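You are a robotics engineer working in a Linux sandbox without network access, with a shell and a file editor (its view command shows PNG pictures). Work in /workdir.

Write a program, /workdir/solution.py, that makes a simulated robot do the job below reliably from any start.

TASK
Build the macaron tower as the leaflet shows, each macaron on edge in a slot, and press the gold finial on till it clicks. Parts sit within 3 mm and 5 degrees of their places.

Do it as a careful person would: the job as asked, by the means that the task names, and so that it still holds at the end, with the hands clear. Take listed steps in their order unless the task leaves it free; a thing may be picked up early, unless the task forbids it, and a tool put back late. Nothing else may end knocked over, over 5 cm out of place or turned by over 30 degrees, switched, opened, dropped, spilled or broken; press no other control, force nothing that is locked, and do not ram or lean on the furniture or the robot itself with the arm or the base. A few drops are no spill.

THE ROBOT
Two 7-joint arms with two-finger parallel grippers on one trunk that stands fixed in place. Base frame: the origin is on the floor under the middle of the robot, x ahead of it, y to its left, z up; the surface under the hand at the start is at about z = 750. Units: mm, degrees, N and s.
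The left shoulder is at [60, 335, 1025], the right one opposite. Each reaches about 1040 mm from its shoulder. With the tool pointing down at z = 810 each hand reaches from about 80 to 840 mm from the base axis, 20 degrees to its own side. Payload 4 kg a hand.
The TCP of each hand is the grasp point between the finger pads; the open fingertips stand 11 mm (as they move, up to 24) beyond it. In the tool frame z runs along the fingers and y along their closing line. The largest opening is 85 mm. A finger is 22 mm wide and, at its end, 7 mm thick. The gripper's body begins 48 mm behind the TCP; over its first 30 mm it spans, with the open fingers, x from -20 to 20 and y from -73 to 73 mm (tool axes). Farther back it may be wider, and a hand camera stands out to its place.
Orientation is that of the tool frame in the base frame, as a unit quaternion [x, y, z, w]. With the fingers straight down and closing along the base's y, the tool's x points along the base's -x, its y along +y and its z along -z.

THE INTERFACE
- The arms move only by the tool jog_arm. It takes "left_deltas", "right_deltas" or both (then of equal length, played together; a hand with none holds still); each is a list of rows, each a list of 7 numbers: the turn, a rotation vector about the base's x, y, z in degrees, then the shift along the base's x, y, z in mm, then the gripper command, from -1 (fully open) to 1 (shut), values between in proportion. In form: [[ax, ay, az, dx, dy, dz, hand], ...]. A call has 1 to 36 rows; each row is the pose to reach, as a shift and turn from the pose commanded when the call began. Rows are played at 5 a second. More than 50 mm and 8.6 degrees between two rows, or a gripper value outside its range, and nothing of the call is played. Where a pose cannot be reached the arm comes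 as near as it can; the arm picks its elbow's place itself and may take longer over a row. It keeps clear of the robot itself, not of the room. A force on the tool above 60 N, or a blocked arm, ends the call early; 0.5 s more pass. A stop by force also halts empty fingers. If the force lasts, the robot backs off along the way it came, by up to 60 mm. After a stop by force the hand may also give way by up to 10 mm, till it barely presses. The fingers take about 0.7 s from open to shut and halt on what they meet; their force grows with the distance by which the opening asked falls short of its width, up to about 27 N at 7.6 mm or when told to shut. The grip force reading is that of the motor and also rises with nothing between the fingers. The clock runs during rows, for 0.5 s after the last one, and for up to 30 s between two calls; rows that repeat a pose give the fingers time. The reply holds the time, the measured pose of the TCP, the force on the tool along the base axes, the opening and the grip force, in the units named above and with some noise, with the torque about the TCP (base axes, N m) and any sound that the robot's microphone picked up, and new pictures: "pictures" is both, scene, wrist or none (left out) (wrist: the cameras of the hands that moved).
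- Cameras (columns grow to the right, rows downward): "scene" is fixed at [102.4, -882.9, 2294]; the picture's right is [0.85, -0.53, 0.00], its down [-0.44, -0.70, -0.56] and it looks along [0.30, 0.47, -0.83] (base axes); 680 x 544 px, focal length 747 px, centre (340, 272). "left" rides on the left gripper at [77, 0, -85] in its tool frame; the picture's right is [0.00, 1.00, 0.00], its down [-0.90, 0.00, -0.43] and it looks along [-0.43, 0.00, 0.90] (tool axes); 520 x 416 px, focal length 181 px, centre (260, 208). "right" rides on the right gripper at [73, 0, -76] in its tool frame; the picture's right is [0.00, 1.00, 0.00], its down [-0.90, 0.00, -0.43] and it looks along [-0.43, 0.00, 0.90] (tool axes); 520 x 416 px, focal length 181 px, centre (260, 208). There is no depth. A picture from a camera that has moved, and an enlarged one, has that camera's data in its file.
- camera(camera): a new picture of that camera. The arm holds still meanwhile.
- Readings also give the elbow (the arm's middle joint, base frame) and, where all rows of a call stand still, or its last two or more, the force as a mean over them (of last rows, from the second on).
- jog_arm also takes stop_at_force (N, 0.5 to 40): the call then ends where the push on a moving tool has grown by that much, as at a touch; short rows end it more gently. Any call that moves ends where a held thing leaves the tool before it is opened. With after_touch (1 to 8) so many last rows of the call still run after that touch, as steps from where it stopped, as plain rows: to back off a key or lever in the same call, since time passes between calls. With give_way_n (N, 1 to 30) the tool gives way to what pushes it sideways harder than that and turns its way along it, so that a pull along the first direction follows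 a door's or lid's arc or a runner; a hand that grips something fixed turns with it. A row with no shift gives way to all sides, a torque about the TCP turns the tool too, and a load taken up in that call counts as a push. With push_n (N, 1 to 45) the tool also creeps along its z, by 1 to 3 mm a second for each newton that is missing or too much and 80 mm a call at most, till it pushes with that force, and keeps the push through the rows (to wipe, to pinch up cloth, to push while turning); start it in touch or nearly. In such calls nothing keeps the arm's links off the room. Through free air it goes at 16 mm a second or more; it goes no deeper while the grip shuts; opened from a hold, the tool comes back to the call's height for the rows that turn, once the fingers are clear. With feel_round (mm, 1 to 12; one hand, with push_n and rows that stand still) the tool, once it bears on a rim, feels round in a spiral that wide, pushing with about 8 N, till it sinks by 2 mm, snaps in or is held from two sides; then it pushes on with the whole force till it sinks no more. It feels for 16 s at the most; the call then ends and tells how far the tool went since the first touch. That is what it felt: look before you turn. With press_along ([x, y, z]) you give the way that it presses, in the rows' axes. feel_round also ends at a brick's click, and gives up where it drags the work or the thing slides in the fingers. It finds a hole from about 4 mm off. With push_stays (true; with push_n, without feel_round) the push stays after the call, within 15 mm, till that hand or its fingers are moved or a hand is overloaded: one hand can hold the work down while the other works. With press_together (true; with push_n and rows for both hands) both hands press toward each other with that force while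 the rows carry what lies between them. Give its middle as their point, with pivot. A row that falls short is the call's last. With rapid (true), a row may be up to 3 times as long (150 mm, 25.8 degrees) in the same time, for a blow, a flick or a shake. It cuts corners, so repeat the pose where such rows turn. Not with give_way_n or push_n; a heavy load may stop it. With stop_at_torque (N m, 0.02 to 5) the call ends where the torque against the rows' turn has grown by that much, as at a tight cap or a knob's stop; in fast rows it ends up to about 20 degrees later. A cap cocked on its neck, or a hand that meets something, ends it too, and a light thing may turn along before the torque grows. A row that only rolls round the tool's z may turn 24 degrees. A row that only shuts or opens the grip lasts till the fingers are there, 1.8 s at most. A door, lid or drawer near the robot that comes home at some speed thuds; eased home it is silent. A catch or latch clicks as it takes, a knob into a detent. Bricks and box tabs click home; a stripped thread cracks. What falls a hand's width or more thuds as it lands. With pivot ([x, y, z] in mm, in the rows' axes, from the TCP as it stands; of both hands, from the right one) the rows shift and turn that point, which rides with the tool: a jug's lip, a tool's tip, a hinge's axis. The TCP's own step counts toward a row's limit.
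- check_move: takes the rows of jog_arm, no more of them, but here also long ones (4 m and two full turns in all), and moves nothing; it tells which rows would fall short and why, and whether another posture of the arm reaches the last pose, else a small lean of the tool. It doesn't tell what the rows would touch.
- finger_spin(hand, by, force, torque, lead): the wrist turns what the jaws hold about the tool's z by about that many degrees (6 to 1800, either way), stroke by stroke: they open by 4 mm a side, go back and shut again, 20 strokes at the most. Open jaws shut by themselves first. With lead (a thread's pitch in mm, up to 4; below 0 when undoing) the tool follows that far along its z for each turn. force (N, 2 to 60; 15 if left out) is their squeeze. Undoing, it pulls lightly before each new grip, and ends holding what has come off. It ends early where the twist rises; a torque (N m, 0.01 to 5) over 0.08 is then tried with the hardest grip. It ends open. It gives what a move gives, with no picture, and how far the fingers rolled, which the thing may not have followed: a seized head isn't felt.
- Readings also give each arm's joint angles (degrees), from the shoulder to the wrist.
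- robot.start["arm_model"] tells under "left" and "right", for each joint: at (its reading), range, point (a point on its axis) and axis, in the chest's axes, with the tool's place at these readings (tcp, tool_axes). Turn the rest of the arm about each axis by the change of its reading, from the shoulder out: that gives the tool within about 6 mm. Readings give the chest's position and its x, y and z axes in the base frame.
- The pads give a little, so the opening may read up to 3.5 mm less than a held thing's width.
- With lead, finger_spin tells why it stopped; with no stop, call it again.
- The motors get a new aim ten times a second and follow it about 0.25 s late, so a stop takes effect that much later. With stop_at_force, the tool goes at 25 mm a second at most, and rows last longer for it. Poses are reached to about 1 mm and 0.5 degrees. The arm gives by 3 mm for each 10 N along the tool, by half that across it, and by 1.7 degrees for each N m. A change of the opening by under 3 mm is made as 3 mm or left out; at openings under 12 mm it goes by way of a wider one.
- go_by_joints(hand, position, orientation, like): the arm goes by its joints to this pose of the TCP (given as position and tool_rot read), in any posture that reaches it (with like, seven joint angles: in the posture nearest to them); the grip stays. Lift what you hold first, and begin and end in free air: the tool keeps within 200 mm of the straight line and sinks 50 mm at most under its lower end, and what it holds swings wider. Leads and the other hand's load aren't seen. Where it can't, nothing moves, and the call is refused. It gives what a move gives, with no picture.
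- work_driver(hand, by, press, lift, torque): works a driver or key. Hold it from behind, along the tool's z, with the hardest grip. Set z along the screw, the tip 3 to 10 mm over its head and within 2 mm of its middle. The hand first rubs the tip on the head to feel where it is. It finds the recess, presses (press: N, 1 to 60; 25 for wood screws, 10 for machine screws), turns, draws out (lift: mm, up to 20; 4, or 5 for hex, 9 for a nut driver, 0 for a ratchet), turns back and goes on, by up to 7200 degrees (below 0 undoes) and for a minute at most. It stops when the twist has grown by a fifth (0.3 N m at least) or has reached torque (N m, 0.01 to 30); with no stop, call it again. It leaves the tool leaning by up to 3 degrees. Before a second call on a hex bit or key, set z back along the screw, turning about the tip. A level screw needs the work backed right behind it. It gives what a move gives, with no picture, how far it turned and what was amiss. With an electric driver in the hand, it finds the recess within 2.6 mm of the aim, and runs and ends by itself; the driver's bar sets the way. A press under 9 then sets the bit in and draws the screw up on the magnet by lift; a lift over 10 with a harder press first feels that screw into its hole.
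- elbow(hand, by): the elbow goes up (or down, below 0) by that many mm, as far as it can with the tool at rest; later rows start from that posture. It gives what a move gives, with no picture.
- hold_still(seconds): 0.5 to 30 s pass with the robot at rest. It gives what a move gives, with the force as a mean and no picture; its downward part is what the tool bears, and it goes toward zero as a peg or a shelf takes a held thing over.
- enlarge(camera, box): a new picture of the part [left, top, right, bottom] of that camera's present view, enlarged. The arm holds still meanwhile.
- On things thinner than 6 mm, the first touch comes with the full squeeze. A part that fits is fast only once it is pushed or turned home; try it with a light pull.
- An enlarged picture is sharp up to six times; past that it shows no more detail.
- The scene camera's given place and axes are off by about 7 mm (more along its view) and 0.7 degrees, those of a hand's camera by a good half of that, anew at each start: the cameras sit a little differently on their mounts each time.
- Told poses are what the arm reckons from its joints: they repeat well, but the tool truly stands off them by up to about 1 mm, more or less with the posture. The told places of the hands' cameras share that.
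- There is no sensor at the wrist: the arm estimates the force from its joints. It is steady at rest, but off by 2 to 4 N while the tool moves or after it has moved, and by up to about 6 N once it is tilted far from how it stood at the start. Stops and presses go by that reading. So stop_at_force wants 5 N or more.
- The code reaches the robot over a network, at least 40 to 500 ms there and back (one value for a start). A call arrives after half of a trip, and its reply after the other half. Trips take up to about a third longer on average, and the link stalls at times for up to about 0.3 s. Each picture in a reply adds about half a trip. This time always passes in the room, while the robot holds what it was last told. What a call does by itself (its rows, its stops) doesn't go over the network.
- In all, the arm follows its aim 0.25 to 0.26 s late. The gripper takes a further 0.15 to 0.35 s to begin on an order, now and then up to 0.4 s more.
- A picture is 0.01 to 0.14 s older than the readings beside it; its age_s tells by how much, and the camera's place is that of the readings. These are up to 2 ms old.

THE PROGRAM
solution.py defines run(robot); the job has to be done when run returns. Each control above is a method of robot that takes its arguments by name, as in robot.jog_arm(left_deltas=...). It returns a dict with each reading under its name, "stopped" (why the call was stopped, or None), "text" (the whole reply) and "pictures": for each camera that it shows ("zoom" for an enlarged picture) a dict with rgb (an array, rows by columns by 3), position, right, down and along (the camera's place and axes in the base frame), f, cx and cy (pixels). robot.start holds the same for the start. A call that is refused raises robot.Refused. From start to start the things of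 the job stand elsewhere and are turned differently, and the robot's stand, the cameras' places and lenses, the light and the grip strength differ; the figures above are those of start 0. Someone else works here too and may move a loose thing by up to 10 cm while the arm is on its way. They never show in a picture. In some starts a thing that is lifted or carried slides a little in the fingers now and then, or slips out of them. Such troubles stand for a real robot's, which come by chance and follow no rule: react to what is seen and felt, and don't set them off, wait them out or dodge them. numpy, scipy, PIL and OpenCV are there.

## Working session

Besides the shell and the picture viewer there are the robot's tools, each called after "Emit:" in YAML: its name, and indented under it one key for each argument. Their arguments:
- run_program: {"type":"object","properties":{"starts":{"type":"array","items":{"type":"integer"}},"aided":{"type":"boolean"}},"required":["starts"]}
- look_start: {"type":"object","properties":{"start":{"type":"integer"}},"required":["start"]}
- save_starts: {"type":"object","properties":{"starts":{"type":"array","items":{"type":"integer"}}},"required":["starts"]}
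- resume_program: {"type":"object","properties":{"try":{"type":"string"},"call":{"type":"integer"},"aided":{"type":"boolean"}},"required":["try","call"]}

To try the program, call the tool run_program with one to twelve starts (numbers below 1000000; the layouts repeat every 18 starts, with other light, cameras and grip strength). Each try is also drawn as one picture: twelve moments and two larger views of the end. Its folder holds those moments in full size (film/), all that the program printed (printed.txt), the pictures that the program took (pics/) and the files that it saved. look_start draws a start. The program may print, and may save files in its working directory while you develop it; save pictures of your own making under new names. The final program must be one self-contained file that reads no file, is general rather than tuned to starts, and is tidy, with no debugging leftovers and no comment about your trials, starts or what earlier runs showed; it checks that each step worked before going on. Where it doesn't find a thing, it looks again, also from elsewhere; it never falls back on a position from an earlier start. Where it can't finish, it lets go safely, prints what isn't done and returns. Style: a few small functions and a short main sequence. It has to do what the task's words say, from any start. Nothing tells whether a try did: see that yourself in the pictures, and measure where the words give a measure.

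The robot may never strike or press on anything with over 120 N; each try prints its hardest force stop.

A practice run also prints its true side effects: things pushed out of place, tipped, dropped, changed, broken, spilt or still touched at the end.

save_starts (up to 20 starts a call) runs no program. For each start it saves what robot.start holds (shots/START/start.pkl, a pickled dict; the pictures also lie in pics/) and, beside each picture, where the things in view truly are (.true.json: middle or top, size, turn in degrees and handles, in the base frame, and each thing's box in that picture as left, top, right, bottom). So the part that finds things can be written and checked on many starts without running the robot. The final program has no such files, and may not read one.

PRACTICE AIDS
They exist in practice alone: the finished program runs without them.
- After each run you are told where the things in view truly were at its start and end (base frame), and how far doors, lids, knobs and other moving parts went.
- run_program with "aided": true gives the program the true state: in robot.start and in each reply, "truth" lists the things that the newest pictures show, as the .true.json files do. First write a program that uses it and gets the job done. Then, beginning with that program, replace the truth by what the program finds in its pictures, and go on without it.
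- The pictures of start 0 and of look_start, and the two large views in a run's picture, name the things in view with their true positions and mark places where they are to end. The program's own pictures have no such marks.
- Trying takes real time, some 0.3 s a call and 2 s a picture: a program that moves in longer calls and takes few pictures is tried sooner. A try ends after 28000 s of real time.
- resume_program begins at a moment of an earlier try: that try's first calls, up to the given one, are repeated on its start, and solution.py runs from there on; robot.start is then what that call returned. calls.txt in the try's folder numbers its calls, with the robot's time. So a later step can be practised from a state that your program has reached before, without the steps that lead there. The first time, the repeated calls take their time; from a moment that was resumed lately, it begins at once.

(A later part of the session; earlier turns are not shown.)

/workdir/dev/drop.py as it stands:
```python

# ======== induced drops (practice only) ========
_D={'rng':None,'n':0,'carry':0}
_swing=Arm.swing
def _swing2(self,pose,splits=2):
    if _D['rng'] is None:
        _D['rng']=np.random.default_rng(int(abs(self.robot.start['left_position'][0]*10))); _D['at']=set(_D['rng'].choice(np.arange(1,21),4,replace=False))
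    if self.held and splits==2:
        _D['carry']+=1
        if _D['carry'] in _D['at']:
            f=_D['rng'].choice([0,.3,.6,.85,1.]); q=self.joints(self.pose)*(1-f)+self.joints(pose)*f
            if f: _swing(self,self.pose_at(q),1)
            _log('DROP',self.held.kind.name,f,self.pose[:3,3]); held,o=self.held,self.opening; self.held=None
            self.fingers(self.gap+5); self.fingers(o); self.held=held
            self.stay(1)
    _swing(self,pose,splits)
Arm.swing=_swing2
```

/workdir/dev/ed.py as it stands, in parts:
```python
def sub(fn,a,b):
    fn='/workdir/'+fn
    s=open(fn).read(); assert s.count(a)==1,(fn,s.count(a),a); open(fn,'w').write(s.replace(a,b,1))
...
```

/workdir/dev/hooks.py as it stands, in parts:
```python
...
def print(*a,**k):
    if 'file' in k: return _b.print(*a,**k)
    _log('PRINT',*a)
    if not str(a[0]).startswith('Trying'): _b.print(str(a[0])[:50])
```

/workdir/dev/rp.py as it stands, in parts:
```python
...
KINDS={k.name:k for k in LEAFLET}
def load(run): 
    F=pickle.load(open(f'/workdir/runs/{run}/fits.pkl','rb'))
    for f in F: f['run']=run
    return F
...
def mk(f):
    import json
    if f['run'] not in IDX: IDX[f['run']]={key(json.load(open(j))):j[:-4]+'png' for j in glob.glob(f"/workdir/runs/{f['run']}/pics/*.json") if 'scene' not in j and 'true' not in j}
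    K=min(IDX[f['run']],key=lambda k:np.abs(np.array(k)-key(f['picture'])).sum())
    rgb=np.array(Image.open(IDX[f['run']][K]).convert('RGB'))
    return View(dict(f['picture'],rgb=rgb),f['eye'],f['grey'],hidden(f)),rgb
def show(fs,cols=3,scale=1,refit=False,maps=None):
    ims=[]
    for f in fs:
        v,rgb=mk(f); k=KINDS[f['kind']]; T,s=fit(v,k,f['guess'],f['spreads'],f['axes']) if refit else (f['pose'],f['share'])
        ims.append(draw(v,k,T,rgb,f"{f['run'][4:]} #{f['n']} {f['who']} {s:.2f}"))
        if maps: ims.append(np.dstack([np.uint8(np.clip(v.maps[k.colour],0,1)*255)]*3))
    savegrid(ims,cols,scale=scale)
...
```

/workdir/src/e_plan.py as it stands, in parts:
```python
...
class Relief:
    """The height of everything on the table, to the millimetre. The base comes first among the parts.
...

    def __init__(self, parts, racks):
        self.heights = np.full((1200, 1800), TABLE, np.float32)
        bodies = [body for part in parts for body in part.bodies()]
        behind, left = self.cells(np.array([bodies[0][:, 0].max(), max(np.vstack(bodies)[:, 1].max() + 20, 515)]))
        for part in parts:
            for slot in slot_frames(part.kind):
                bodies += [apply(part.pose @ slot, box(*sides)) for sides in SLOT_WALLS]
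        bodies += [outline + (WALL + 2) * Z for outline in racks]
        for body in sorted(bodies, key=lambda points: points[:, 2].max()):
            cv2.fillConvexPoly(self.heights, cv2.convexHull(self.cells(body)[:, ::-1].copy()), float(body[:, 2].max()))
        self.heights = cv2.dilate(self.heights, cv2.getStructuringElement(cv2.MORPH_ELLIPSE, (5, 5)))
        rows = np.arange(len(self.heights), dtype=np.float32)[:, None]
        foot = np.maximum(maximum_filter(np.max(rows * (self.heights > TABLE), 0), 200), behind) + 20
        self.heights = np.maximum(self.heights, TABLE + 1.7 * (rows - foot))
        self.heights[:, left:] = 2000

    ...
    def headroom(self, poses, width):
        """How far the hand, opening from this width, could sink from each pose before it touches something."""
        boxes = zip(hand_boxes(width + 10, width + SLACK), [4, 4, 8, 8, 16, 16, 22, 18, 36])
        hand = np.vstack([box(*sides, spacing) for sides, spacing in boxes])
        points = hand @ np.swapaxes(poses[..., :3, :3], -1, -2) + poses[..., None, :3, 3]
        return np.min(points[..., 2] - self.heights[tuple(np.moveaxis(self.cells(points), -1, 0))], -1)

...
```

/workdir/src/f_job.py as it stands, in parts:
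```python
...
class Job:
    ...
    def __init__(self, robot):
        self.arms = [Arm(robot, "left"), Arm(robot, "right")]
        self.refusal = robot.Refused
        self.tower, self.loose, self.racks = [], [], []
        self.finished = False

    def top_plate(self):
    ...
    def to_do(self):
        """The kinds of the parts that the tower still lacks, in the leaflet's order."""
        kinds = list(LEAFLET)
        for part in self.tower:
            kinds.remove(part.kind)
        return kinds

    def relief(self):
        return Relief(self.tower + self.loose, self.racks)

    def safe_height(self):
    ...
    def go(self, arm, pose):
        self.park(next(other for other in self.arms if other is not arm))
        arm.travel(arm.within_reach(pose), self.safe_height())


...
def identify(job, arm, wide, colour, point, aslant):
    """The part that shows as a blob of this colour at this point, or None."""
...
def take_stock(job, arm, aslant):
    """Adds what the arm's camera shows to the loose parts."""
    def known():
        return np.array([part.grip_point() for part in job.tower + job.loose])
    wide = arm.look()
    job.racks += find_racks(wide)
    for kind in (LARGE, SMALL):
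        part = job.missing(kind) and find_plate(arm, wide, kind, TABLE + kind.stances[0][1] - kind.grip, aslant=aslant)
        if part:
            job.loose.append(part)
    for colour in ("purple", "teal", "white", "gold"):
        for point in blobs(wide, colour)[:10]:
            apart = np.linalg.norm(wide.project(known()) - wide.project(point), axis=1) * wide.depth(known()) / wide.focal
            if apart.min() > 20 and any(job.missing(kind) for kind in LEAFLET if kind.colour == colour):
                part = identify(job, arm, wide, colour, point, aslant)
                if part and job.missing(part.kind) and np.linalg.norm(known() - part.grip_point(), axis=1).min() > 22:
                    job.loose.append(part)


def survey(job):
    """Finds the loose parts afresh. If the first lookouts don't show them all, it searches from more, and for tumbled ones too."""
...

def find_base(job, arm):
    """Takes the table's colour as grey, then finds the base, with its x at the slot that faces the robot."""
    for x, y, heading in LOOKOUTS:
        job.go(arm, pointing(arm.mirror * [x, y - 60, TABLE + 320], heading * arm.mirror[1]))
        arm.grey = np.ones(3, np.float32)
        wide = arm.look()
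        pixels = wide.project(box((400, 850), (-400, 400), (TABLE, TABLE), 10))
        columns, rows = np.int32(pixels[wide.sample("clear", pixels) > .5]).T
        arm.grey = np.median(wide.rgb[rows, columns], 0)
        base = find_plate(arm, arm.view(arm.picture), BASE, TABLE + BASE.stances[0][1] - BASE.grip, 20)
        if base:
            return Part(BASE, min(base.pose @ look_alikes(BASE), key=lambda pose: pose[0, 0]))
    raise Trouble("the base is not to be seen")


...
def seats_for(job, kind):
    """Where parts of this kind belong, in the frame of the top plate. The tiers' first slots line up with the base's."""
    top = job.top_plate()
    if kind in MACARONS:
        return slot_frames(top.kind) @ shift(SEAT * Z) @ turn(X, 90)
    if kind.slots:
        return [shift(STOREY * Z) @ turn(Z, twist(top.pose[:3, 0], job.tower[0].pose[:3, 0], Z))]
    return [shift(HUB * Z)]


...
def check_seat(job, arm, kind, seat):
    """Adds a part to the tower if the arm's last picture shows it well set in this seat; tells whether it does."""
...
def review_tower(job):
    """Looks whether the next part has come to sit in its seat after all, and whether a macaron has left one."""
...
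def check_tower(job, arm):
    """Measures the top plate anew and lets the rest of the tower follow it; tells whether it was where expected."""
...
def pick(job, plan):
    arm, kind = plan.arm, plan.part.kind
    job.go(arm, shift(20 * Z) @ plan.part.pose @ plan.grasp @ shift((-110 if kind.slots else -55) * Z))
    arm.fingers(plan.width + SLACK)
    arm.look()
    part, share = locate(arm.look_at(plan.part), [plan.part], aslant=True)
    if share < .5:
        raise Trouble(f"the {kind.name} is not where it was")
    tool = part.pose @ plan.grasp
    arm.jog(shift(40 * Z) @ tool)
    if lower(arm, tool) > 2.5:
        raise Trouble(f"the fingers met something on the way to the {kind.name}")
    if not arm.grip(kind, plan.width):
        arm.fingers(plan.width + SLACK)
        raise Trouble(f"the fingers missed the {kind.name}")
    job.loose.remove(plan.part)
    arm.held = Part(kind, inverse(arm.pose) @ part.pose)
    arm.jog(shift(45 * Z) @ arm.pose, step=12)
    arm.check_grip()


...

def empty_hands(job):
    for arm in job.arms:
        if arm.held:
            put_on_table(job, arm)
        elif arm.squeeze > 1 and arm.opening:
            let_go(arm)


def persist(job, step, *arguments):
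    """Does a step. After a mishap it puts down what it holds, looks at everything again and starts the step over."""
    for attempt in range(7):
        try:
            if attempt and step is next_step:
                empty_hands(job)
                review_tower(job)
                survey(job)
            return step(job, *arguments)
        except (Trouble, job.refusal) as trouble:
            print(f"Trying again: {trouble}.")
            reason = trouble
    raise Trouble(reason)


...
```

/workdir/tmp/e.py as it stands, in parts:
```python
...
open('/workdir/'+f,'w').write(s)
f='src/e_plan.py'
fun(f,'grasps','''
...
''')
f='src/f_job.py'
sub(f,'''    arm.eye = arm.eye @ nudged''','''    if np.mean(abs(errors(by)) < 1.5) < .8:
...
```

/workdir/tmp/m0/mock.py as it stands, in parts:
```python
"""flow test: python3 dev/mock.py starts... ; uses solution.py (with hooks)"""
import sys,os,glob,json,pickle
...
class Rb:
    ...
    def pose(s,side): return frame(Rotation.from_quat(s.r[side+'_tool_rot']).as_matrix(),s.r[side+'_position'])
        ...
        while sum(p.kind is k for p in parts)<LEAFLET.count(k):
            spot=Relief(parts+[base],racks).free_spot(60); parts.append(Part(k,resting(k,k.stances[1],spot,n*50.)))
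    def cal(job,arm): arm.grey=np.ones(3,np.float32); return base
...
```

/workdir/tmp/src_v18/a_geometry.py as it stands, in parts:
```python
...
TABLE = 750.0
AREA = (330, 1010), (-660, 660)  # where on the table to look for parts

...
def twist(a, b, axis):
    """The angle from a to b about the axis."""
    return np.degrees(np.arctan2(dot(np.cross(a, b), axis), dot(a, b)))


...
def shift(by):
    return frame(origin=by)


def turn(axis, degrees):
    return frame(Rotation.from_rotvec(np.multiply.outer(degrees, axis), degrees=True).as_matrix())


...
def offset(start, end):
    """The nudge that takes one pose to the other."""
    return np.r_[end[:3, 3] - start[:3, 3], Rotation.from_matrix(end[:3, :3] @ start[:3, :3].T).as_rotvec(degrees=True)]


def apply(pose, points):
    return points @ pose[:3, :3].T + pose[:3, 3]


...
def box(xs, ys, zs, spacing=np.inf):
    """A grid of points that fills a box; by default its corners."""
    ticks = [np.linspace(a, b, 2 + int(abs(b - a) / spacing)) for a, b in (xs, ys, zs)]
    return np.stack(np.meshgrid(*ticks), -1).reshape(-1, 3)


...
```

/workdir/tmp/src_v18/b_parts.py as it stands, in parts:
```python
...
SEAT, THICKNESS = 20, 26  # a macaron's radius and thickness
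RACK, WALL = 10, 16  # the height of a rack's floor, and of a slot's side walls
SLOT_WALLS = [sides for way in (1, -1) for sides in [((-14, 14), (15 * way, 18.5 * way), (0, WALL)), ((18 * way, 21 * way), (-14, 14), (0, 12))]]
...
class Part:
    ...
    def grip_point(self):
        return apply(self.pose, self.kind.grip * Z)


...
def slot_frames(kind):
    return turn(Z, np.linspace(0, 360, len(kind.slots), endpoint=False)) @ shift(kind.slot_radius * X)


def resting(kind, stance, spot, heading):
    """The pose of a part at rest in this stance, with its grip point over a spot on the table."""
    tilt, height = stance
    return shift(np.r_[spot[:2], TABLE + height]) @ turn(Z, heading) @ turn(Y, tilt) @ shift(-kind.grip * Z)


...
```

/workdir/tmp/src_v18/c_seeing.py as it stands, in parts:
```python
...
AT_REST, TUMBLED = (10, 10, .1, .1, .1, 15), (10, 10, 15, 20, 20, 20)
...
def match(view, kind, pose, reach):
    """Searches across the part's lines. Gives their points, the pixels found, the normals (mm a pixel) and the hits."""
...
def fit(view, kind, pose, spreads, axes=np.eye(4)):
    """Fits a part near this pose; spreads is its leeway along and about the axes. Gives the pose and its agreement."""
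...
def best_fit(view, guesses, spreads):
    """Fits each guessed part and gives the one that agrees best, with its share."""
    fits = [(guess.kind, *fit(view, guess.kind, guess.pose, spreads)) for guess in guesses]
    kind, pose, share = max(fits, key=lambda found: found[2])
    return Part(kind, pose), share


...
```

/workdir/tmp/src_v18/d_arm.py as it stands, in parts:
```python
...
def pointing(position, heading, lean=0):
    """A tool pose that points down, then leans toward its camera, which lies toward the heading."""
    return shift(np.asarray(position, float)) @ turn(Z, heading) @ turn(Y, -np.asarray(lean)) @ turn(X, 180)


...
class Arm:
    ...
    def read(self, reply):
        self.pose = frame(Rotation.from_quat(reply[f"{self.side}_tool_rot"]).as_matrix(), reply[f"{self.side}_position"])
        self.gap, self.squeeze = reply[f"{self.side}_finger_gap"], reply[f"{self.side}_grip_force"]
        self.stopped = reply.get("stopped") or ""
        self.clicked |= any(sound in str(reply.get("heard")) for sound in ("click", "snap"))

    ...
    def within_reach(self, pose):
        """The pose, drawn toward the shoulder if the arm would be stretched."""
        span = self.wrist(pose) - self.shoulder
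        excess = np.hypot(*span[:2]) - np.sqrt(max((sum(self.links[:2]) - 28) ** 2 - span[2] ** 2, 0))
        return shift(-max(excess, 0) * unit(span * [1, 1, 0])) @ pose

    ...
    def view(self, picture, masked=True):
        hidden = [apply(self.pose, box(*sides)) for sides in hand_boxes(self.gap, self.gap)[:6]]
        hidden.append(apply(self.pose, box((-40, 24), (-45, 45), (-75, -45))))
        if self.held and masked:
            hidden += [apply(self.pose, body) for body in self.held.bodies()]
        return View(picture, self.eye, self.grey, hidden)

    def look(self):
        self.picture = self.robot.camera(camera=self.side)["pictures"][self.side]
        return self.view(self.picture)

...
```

```bash
cd /workdir && cat dev/rp.py; for s in 18 26 29 34; do grep "SEE" runs/032_start$s/log.txt | tail -40 | grep -E "purple|teal" | awk '$4>.45' | grep -vE "err \[ ?-?[01]\.[0-9]* +-?[01]\.[0-9]* +-?[01]\.[0-9]* *\] tyaw -?[0-9.]+ ttilt 90" | tail -2 | cut -c1-150; done
```

```text
exec(open('/workdir/dev/t1.py').read())
from PIL import Image
KINDS={k.name:k for k in LEAFLET}
def load(run): 
    F=pickle.load(open(f'/workdir/runs/{run}/fits.pkl','rb'))
    for f in F: f['run']=run
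    return F
def hidden(f):
    h=[apply(f['tool'],box(*s)) for s in hand_boxes(f['gap'],f['gap'])[:6]]+[apply(f['tool'],box((-40,24),(-45,45),(-75,-45)))]
    if f['held'] and f['masked']: h+=[apply(f['tool']@f['held'][1],b) for b in KINDS[f['held'][0]].solids]
    return h
IDX={}
def key(c): return tuple(np.r_[c['position'],c['cx'],c['cy'],c['f']])
def mk(f):
    import json
    if f['run'] not in IDX: IDX[f['run']]={key(json.load(open(j))):j[:-4]+'png' for j in glob.glob(f"/workdir/runs/{f['run']}/pics/*.json") if 'scene' not in j and 'true' not in j}
    K=min(IDX[f['run']],key=lambda k:np.abs(np.array(k)-key(f['picture'])).sum())
    rgb=np.array(Image.open(IDX[f['run']][K]).convert('RGB'))
    return View(dict(f['picture'],rgb=rgb),f['eye'],f['grey'],hidden(f)),rgb
def show(fs,cols=3,scale=1,refit=False,maps=None):
    ims=[]
    for f in fs:
        v,rgb=mk(f); k=KINDS[f['kind']]; T,s=fit(v,k,f['guess'],f['spreads'],f['axes']) if refit else (f['pose'],f['share'])
        ims.append(draw(v,k,T,rgb,f"{f['run'][4:]} #{f['n']} {f['who']} {s:.2f}"))
        if maps: ims.append(np.dstack([np.uint8(np.clip(v.maps[k.colour],0,1)*255)]*3))
    savegrid(ims,cols,scale=scale)
if __name__=='__main__' and len(sys.argv)>2:
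    F=load(sys.argv[1]); show([f for f in F if f['who']!='wide' and str(f['n']) in sys.argv[2].split(',')],int(sys.argv[3]) if len(sys.argv)>3 else 3,maps=len(sys.argv)>4)
710s #627 SEE 0.88 75 purple macaron [598.4 187.2 773. ] tilt 0.0 az 84 | err [-1.6  1.2  0. ] tyaw 21.0 ttilt 180
710s #628 SEE 0.82 89 teal macaron [559.  217.5 780. ] tilt 90.0 az 92 | err [-2.   0.5 -0. ] tyaw 3.0 ttilt 90
787s #635 SEE 0.60 83 teal macaron [ 443.7 -107.   773. ] tilt 0.0 az 177 | err [ -5.3  -4.  -13. ] tyaw -171.0 ttilt 147
826s #671 SEE 0.61 83 teal macaron [ 443.8 -107.1  773. ] tilt 0.0 az 177 | err [ -5.2  -4.1 -13. ] tyaw -171.0 ttilt 147
1249s #1045 SEE 0.55 88 teal macaron [ 731.6 -187.7  773. ] tilt 0.0 az 22 | err [ 3.6 -3.7 -9. ] tyaw 0.0 ttilt 115
1292s #1083 SEE 0.57 88 teal macaron [ 731.5 -187.3  773. ] tilt 0.0 az 29 | err [ 3.5 -3.3 -9. ] tyaw 0.0 ttilt 115
678s #711 SEE 0.60 81 purple macaron [637.6 -86.7 773. ] tilt 0.0 az 15 | err [ 1.6 -1.7 -8. ] tyaw 9.0 ttilt 61
```

```bash
cd /workdir && python3 - <<'E'
exec(open('dev/rp.py').read().split("if __name__")[0])
fs=[]
for s,n in (18,627),(26,671),(29,1083),(34,711):
    fs+=[f for f in load(f'032_start{s}') if f['who']=='see' and f['n']==n][:1]
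show(fs,4,scale=.75)
E
```

```text
(no output)
```

View /workdir/tmp/a.png

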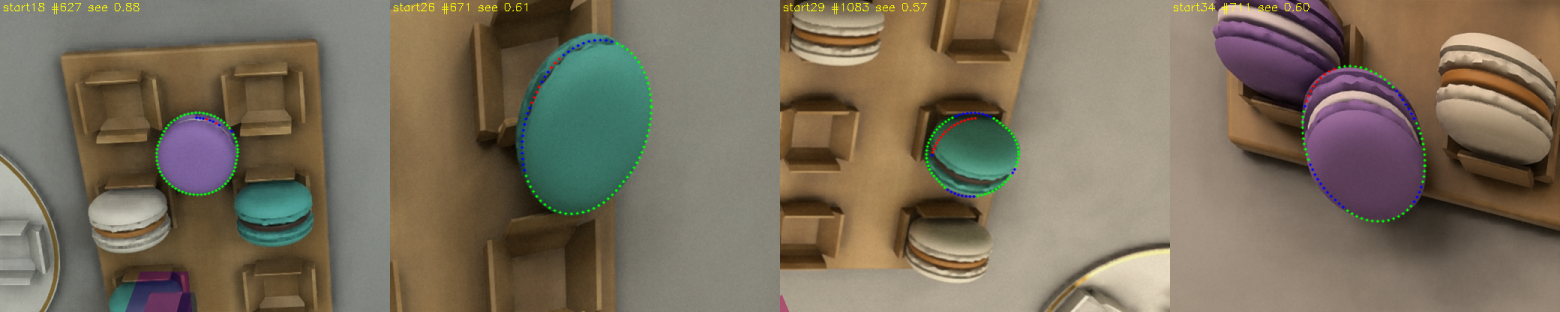

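```bash
cd /workdir && cat dev/t1.py | head -8; cat > dev/tumb.py <<'E'
exec(open('/workdir/dev/rp.py').read().split("if __name__")[0])
import time
def guesses_for(kind,view,p,rack=True):
    c=view.pose[:3,3]; G=[]
    for tilt,h in kind.stances:
        h+=RACK*rack; spot=c+(p-c)*(TABLE+h-c[2])/(p[2]-c[2])
        for hd in range(0,180 if kind in MACARONS else 360,45) if tilt else [0]: G.append(Part(kind,resting(kind,(tilt,h),spot,hd)))
    return G
out=[]
for s in (26,29,34):
    F=[f for f in load(f'032_start{s}') if f['who']=='see' and f['true'] and 'macaron' in f['kind'] and abs(f['true']['tilt']%180-90)>10 and np.linalg.norm(f['pose'][:3,3]-f['true']['centre'])<25]
    seen=set()
    for f in F:
        k=tuple(np.round(f['picture']['position'],-1))
        if k in seen: continue
        seen.add(k); v,rgb=mk(f); kind=KINDS[f['kind']]; G=guesses_for(kind,v,f['pose'][:3,3])
        a,sa=best_fit(v,G,AT_REST); b,sb=best_fit(v,G,TUMBLED); c,sc=best_fit(v,[b],TUMBLED)
        print(s,f['n'],f['true']['tilt'],f'{sa:.2f}',*[f"| {x:.2f} {np.round(p.pose[:3,3]-f['true']['centre'],1)} tilt {np.degrees(np.arccos(p.pose[2,2])):.0f}" for p,x in((b,sb),(c,sc))])
E
python3 dev/tumb.py; python3 - <<'E'
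import glob,re,numpy as np,collections
S=collections.defaultdict(list)
for fn in glob.glob('/workdir/runs/03[01]*/log.txt'):
    pre=True
    for l in open(fn):
        if 'SURVEY' in l: pre=False
        m=re.search(r'SEE (\S+) (\d+) (\w+).*err \[([^]]*)\]',l)
        if m and np.linalg.norm([float(x) for x in m.group(4).split()])<5: S[pre,m.group(3)].append(float(m.group(1)))
for k,v in sorted(S.items()): print(k,len(v),np.percentile(v,[0,2,5,10,25,50]).round(2))
E
```

```text
import sys,pickle,glob
import numpy as np, cv2
for f in sorted(glob.glob('/workdir/src/[a-c]_*.py')): exec(compile(open(f).read(),f,'exec'))
np.set_printoptions(suppress=True,precision=2,linewidth=200)
def draw(view,kind,pose,rgb,label='',size=None):
    im=np.ascontiguousarray(rgb.copy()); im[view.maps['clear']<.5]//=np.array([1,2,2],np.uint8); im[view.maps['clear']<.5]+=np.array([0,0,40],np.uint8)
    m=match(view,kind,pose,2); uv=view.project(apply(pose,m[0])); e=np.zeros(len(uv)); e[m[3]]=misses(view,pose,m)
    for p,h,x in zip(uv,m[3],e): cv2.circle(im,(int((p[0]-.5)*16),int((p[1]-.5)*16)),20,(255,0,0) if not h else (0,255,0) if abs(x)<.8 else (0,0,255),-1,cv2.LINE_AA,4)
26 494 147 0.61 | 0.87 [-0.6  0.4  1.5] tilt 36 | 1.00 [-0.4  0.6  2.1] tilt 33
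29 195 180 0.97 | 1.00 [-0.6 -0.7  1.4] tilt 4 | 1.00 [-0.7 -0.6  1.7] tilt 3
29 441 180 1.00 | 1.00 [-0.7  0.6  3.2] tilt 1 | 1.00 [-0.9  0.6  3.8] tilt 2
29 470 180 0.47 | 0.61 [-0.3  0.5  0.8] tilt 4 | 0.59 [-0.2  0.2  0.7] tilt 5
29 557 0 0.48 | 0.94 [ 0.7 -1.6  1.5] tilt 4 | 0.93 [ 0.2 -0.8  1. ] tilt 3
29 614 0 0.48 | 0.90 [-1.   0.4  0.5] tilt 6 | 0.93 [-1.3 -0.1 -0.5] tilt 7
29 637 0 0.44 | 0.76 [-1.6  0.4  0.2] tilt 2 | 0.75 [-3.1  0.6 -0.5] tilt 2
34 197 61 0.56 | 0.80 [-1.5  2.   3. ] tilt 64 | 0.78 [-1.8  2.3  4.3] tilt 64
(False, 'column') 43 [0.63 0.65 0.67 0.69 0.71 0.76]
(False, 'large') 22 [0.8  0.83 0.86 0.87 0.88 0.91]
(False, 'purple') 85 [0.82 0.84 0.85 0.86 0.88 0.9 ]
(False, 'small') 27 [0.59 0.68 0.78 0.84 0.88 0.94]
(False, 'teal') 85 [0.57 0.63 0.7  0.82 0.89 0.9 ]
(False, 'white') 61 [0.51 0.56 0.6  0.69 0.82 0.89]
(True, 'base') 107 [0.73 0.74 0.75 0.78 0.79 0.82]
(True, 'column') 38 [0.63 0.64 0.67 0.72 0.78 0.94]
(True, 'large') 17 [0.77 0.78 0.79 0.81 0.82 0.86]
(True, 'purple') 87 [0.62 0.67 0.7  0.73 0.76 0.82]
(True, 'small') 17 [0.85 0.86 0.87 0.87 0.88 0.9 ]
(True, 'teal') 68 [0.59 0.6  0.62 0.64 0.67 0.73]
(True, 'white') 36 [0.5  0.53 0.57 0.6  0.62 0.66]
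```

```bash
cd /workdir && cat > dev/low.py <<'E'
exec(open('/workdir/dev/rp.py').read().split("if __name__")[0])
import os
A=[]
for d in sorted(glob.glob('/workdir/runs/03[01]_*')):
    for f in load(os.path.basename(d)):
        if f['who']=='see' and f['true'] and 'macaron' in f['kind'] and np.linalg.norm(f['pose'][:3,3]-f['true']['centre'])<5: A.append(f)
near=[f for f in A if np.linalg.norm(f['picture']['position']-f['pose'][:3,3])<230]; far=[f for f in A if np.linalg.norm(f['picture']['position']-f['pose'][:3,3])>=230]
pickle.dump((near,far),open('/workdir/tmp/macs.pkl','wb'))
show(sorted(near,key=lambda f:f['share'])[:4]+sorted(far,key=lambda f:f['share'])[:4],4,scale=.75)
E
python3 dev/low.py
```

```text
(no output)
```

View /workdir/tmp/a.png

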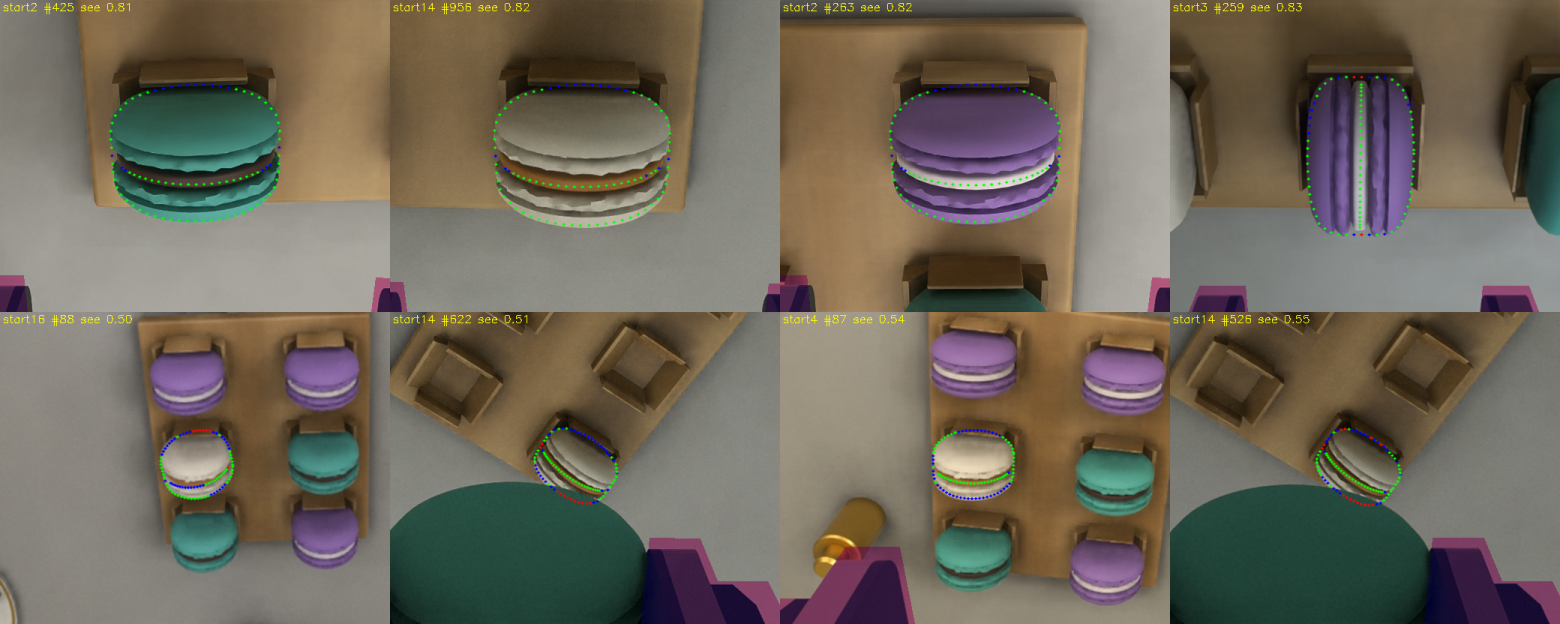

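```bash
cd /workdir && python3 - <<'E'
import sys; sys.path.insert(0,'dev')
from ed import *
sub('src/a_geometry.py',"AREA = (330, 1010)","AREA = (220, 1010)")
sub('src/e_plan.py','''    def __init__(self, parts, racks):
''','''    def __init__(self, parts, racks, rack_slots):
''')
sub('src/e_plan.py','''        for part in parts:
            for slot in slot_frames(part.kind):
                bodies += [apply(part.pose @ slot, box(*sides)) for sides in SLOT_WALLS]
        bodies += [outline + (WALL + 2) * Z for outline in racks]
        for body in sorted(bodies, key''','''        for slot in rack_slots + [part.pose @ slot for part in parts for slot in slot_frames(part.kind)]:
            bodies += [apply(slot, box(*sides)) for sides in SLOT_WALLS]
        for body in sorted(bodies + racks, key''')
sub('src/f_job.py','''        self.tower, self.loose, self.racks = [], [], []
''','''        self.tower, self.loose, self.racks = [], [], []
        self.taken = []  # the parts as they stood when they were picked up
''')
sub('src/f_job.py','''        return Relief(self.tower + self.loose, self.racks)
''','''        racked = [part.pose for part in self.loose + self.taken if part.kind in MACARONS
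                  and abs(part.pose[2, 2]) < .1 and abs(part.pose[2, 3] - TABLE - RACK - SEAT) < 3]
        slots = [shift(pose[:3, 3] - (SEAT - 2) * Z) @ turn(Z, twist(Y, pose[:3, 2], Z)) for pose in racked]
        return Relief(self.tower + self.loose, self.racks, slots)
''')
sub('src/f_job.py','''    job.loose.remove(plan.part)
''','''    job.loose.remove(plan.part)
    job.taken.append(part)
''')
sub('src/f_job.py','''def find_base(job, arm):''','''def look_closer(job, part):
    """Corrects the pose of a loose part from as near as the hand can safely come."""
    point = part.grip_point()
    arm = job.arms[int(point[1] < 0)]
    pose = arm.within_reach(pointing(point + [-45, 0, 100], 0))
    job.go(arm, shift(max(30 - job.relief().headroom(pose, arm.gap), 0) * Z) @ pose)
    found = identify(job, arm, arm.look(), part.kind.colour, point, aslant=True)
    if found:
        part.kind, part.pose = found.kind, found.pose


def find_base(job, arm):''')
sub('src/f_job.py','''            arm.look()
            if not check_seat''','''            if kind in MACARONS:
                check_tower(job, arm)
            else:
                arm.look()
            if not check_seat''')
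sub('src/f_job.py','''                empty_hands(job)
                review_tower(job)
                survey(job)
''','''                start_afresh(job)
''')
sub('src/f_job.py','''def persist(job, step, *arguments):
    """Does a step. After a mishap it puts down what it holds, looks at everything again and starts the step over."""''','''def start_afresh(job):
    """Puts down what the hands hold and looks at everything again."""
    empty_hands(job)
    review_tower(job)
    survey(job)
    for part in job.loose:
        if part.kind in job.to_do()[:1] and not part.kind.slots:
            look_closer(job, part)


def persist(job, step, *arguments):
    """Does a step, and after a mishap does it over."""''')
sub('dev/mock.py',"Relief(parts+[base],racks)","Relief([base]+parts,racks,[])")
E
sed -i 's/np.arange(1,21),4,replace=False/np.array([2,4,6,6,7,7,9,12,12,13,13,15,17,17,18,18,19]),4,replace=False/' dev/drop.py
dev/build.sh; dev/mockall.sh | tr '\n' ';'; python3 - <<'E'
exec(open('/workdir/dev/rp.py').read().split("if __name__")[0])
import os
# how well does the plate show in the view taken after a macaron is released?
out=[]
for d in sorted(glob.glob('/workdir/runs/031_*')):
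    F=load(os.path.basename(d)); last=None
    for i,f in enumerate(F):
        if f['who']=='check_tower': last=f
        if f['who']=='wide' and f['caller']=='put_on_tower' and 'macaron' in F[i+1].get('kind',''):
            v,_=mk(f); k=KINDS[last['kind']]; T,s=fit(v,k,last['pose'],(3,3,.3,.1,.1,2)); n=len(match(v,k,T,2)[0]); out.append((s,n,*abs(offset(last['pose'],T)[[0,1,5]])))
print(np.percentile(out,[0,5,50,95,100],axis=0))
E
```

```text
1156 solution.py
0 calls 613 picks 19 troubles 0 ;2 calls 613 picks 19 troubles 0 ;4 calls 614 picks 19 troubles 0 ;6 calls 590 picks 18 troubles 0 ;8 calls 611 picks 19 troubles 0 ;10 calls 598 picks 18 troubles 0 ;12 calls 591 picks 18 troubles 0 ;14 calls 609 picks 19 troubles 0 ;16 calls 585 picks 18 troubles 0 ;1 calls 590 picks 18 troubles 0 ;3 calls 608 picks 19 troubles 0 ;5 calls 588 picks 18 troubles 0 ;7 calls 610 picks 19 troubles 0 ;9 calls 586 picks 18 troubles 0 ;11 calls 596 picks 18 troubles 0 ;13 calls 618 picks 19 troubles 0 ;15 calls 593 picks 18 troubles 0 ;17 calls 611 picks 19 troubles 0 ;[[  0.26 196.     0.     0.     0.  ]
 [  0.29 196.     0.01   0.01   0.09]
 [  0.52 208.     0.14   0.14   1.21]
 [  0.7  220.     0.46   0.44   5.09]
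 [  0.75 220.     0.93   1.7    6.49]]
```

```bash
cd /workdir && python3 - <<'E'
import sys; sys.path.insert(0,'dev')
from ed import *
sub('src/f_job.py','''            if kind in MACARONS:
                check_tower(job, arm)
            else:
                arm.look()
            if not check_seat(job, arm, kind, seat):
''','''            arm.look()
            if not check_seat(job, arm, kind, seat) or kind in MACARONS and not check_tower(job, arm):
''')
E
dev/build.sh; python3 dev/mock.py 0; dev/build.sh dev/drop.py; cp -r src tmp/src_v19
```

```text
1153 solution.py
The tower is built.
0 calls 625 picks 19 troubles 0 
1170 solution.py
```

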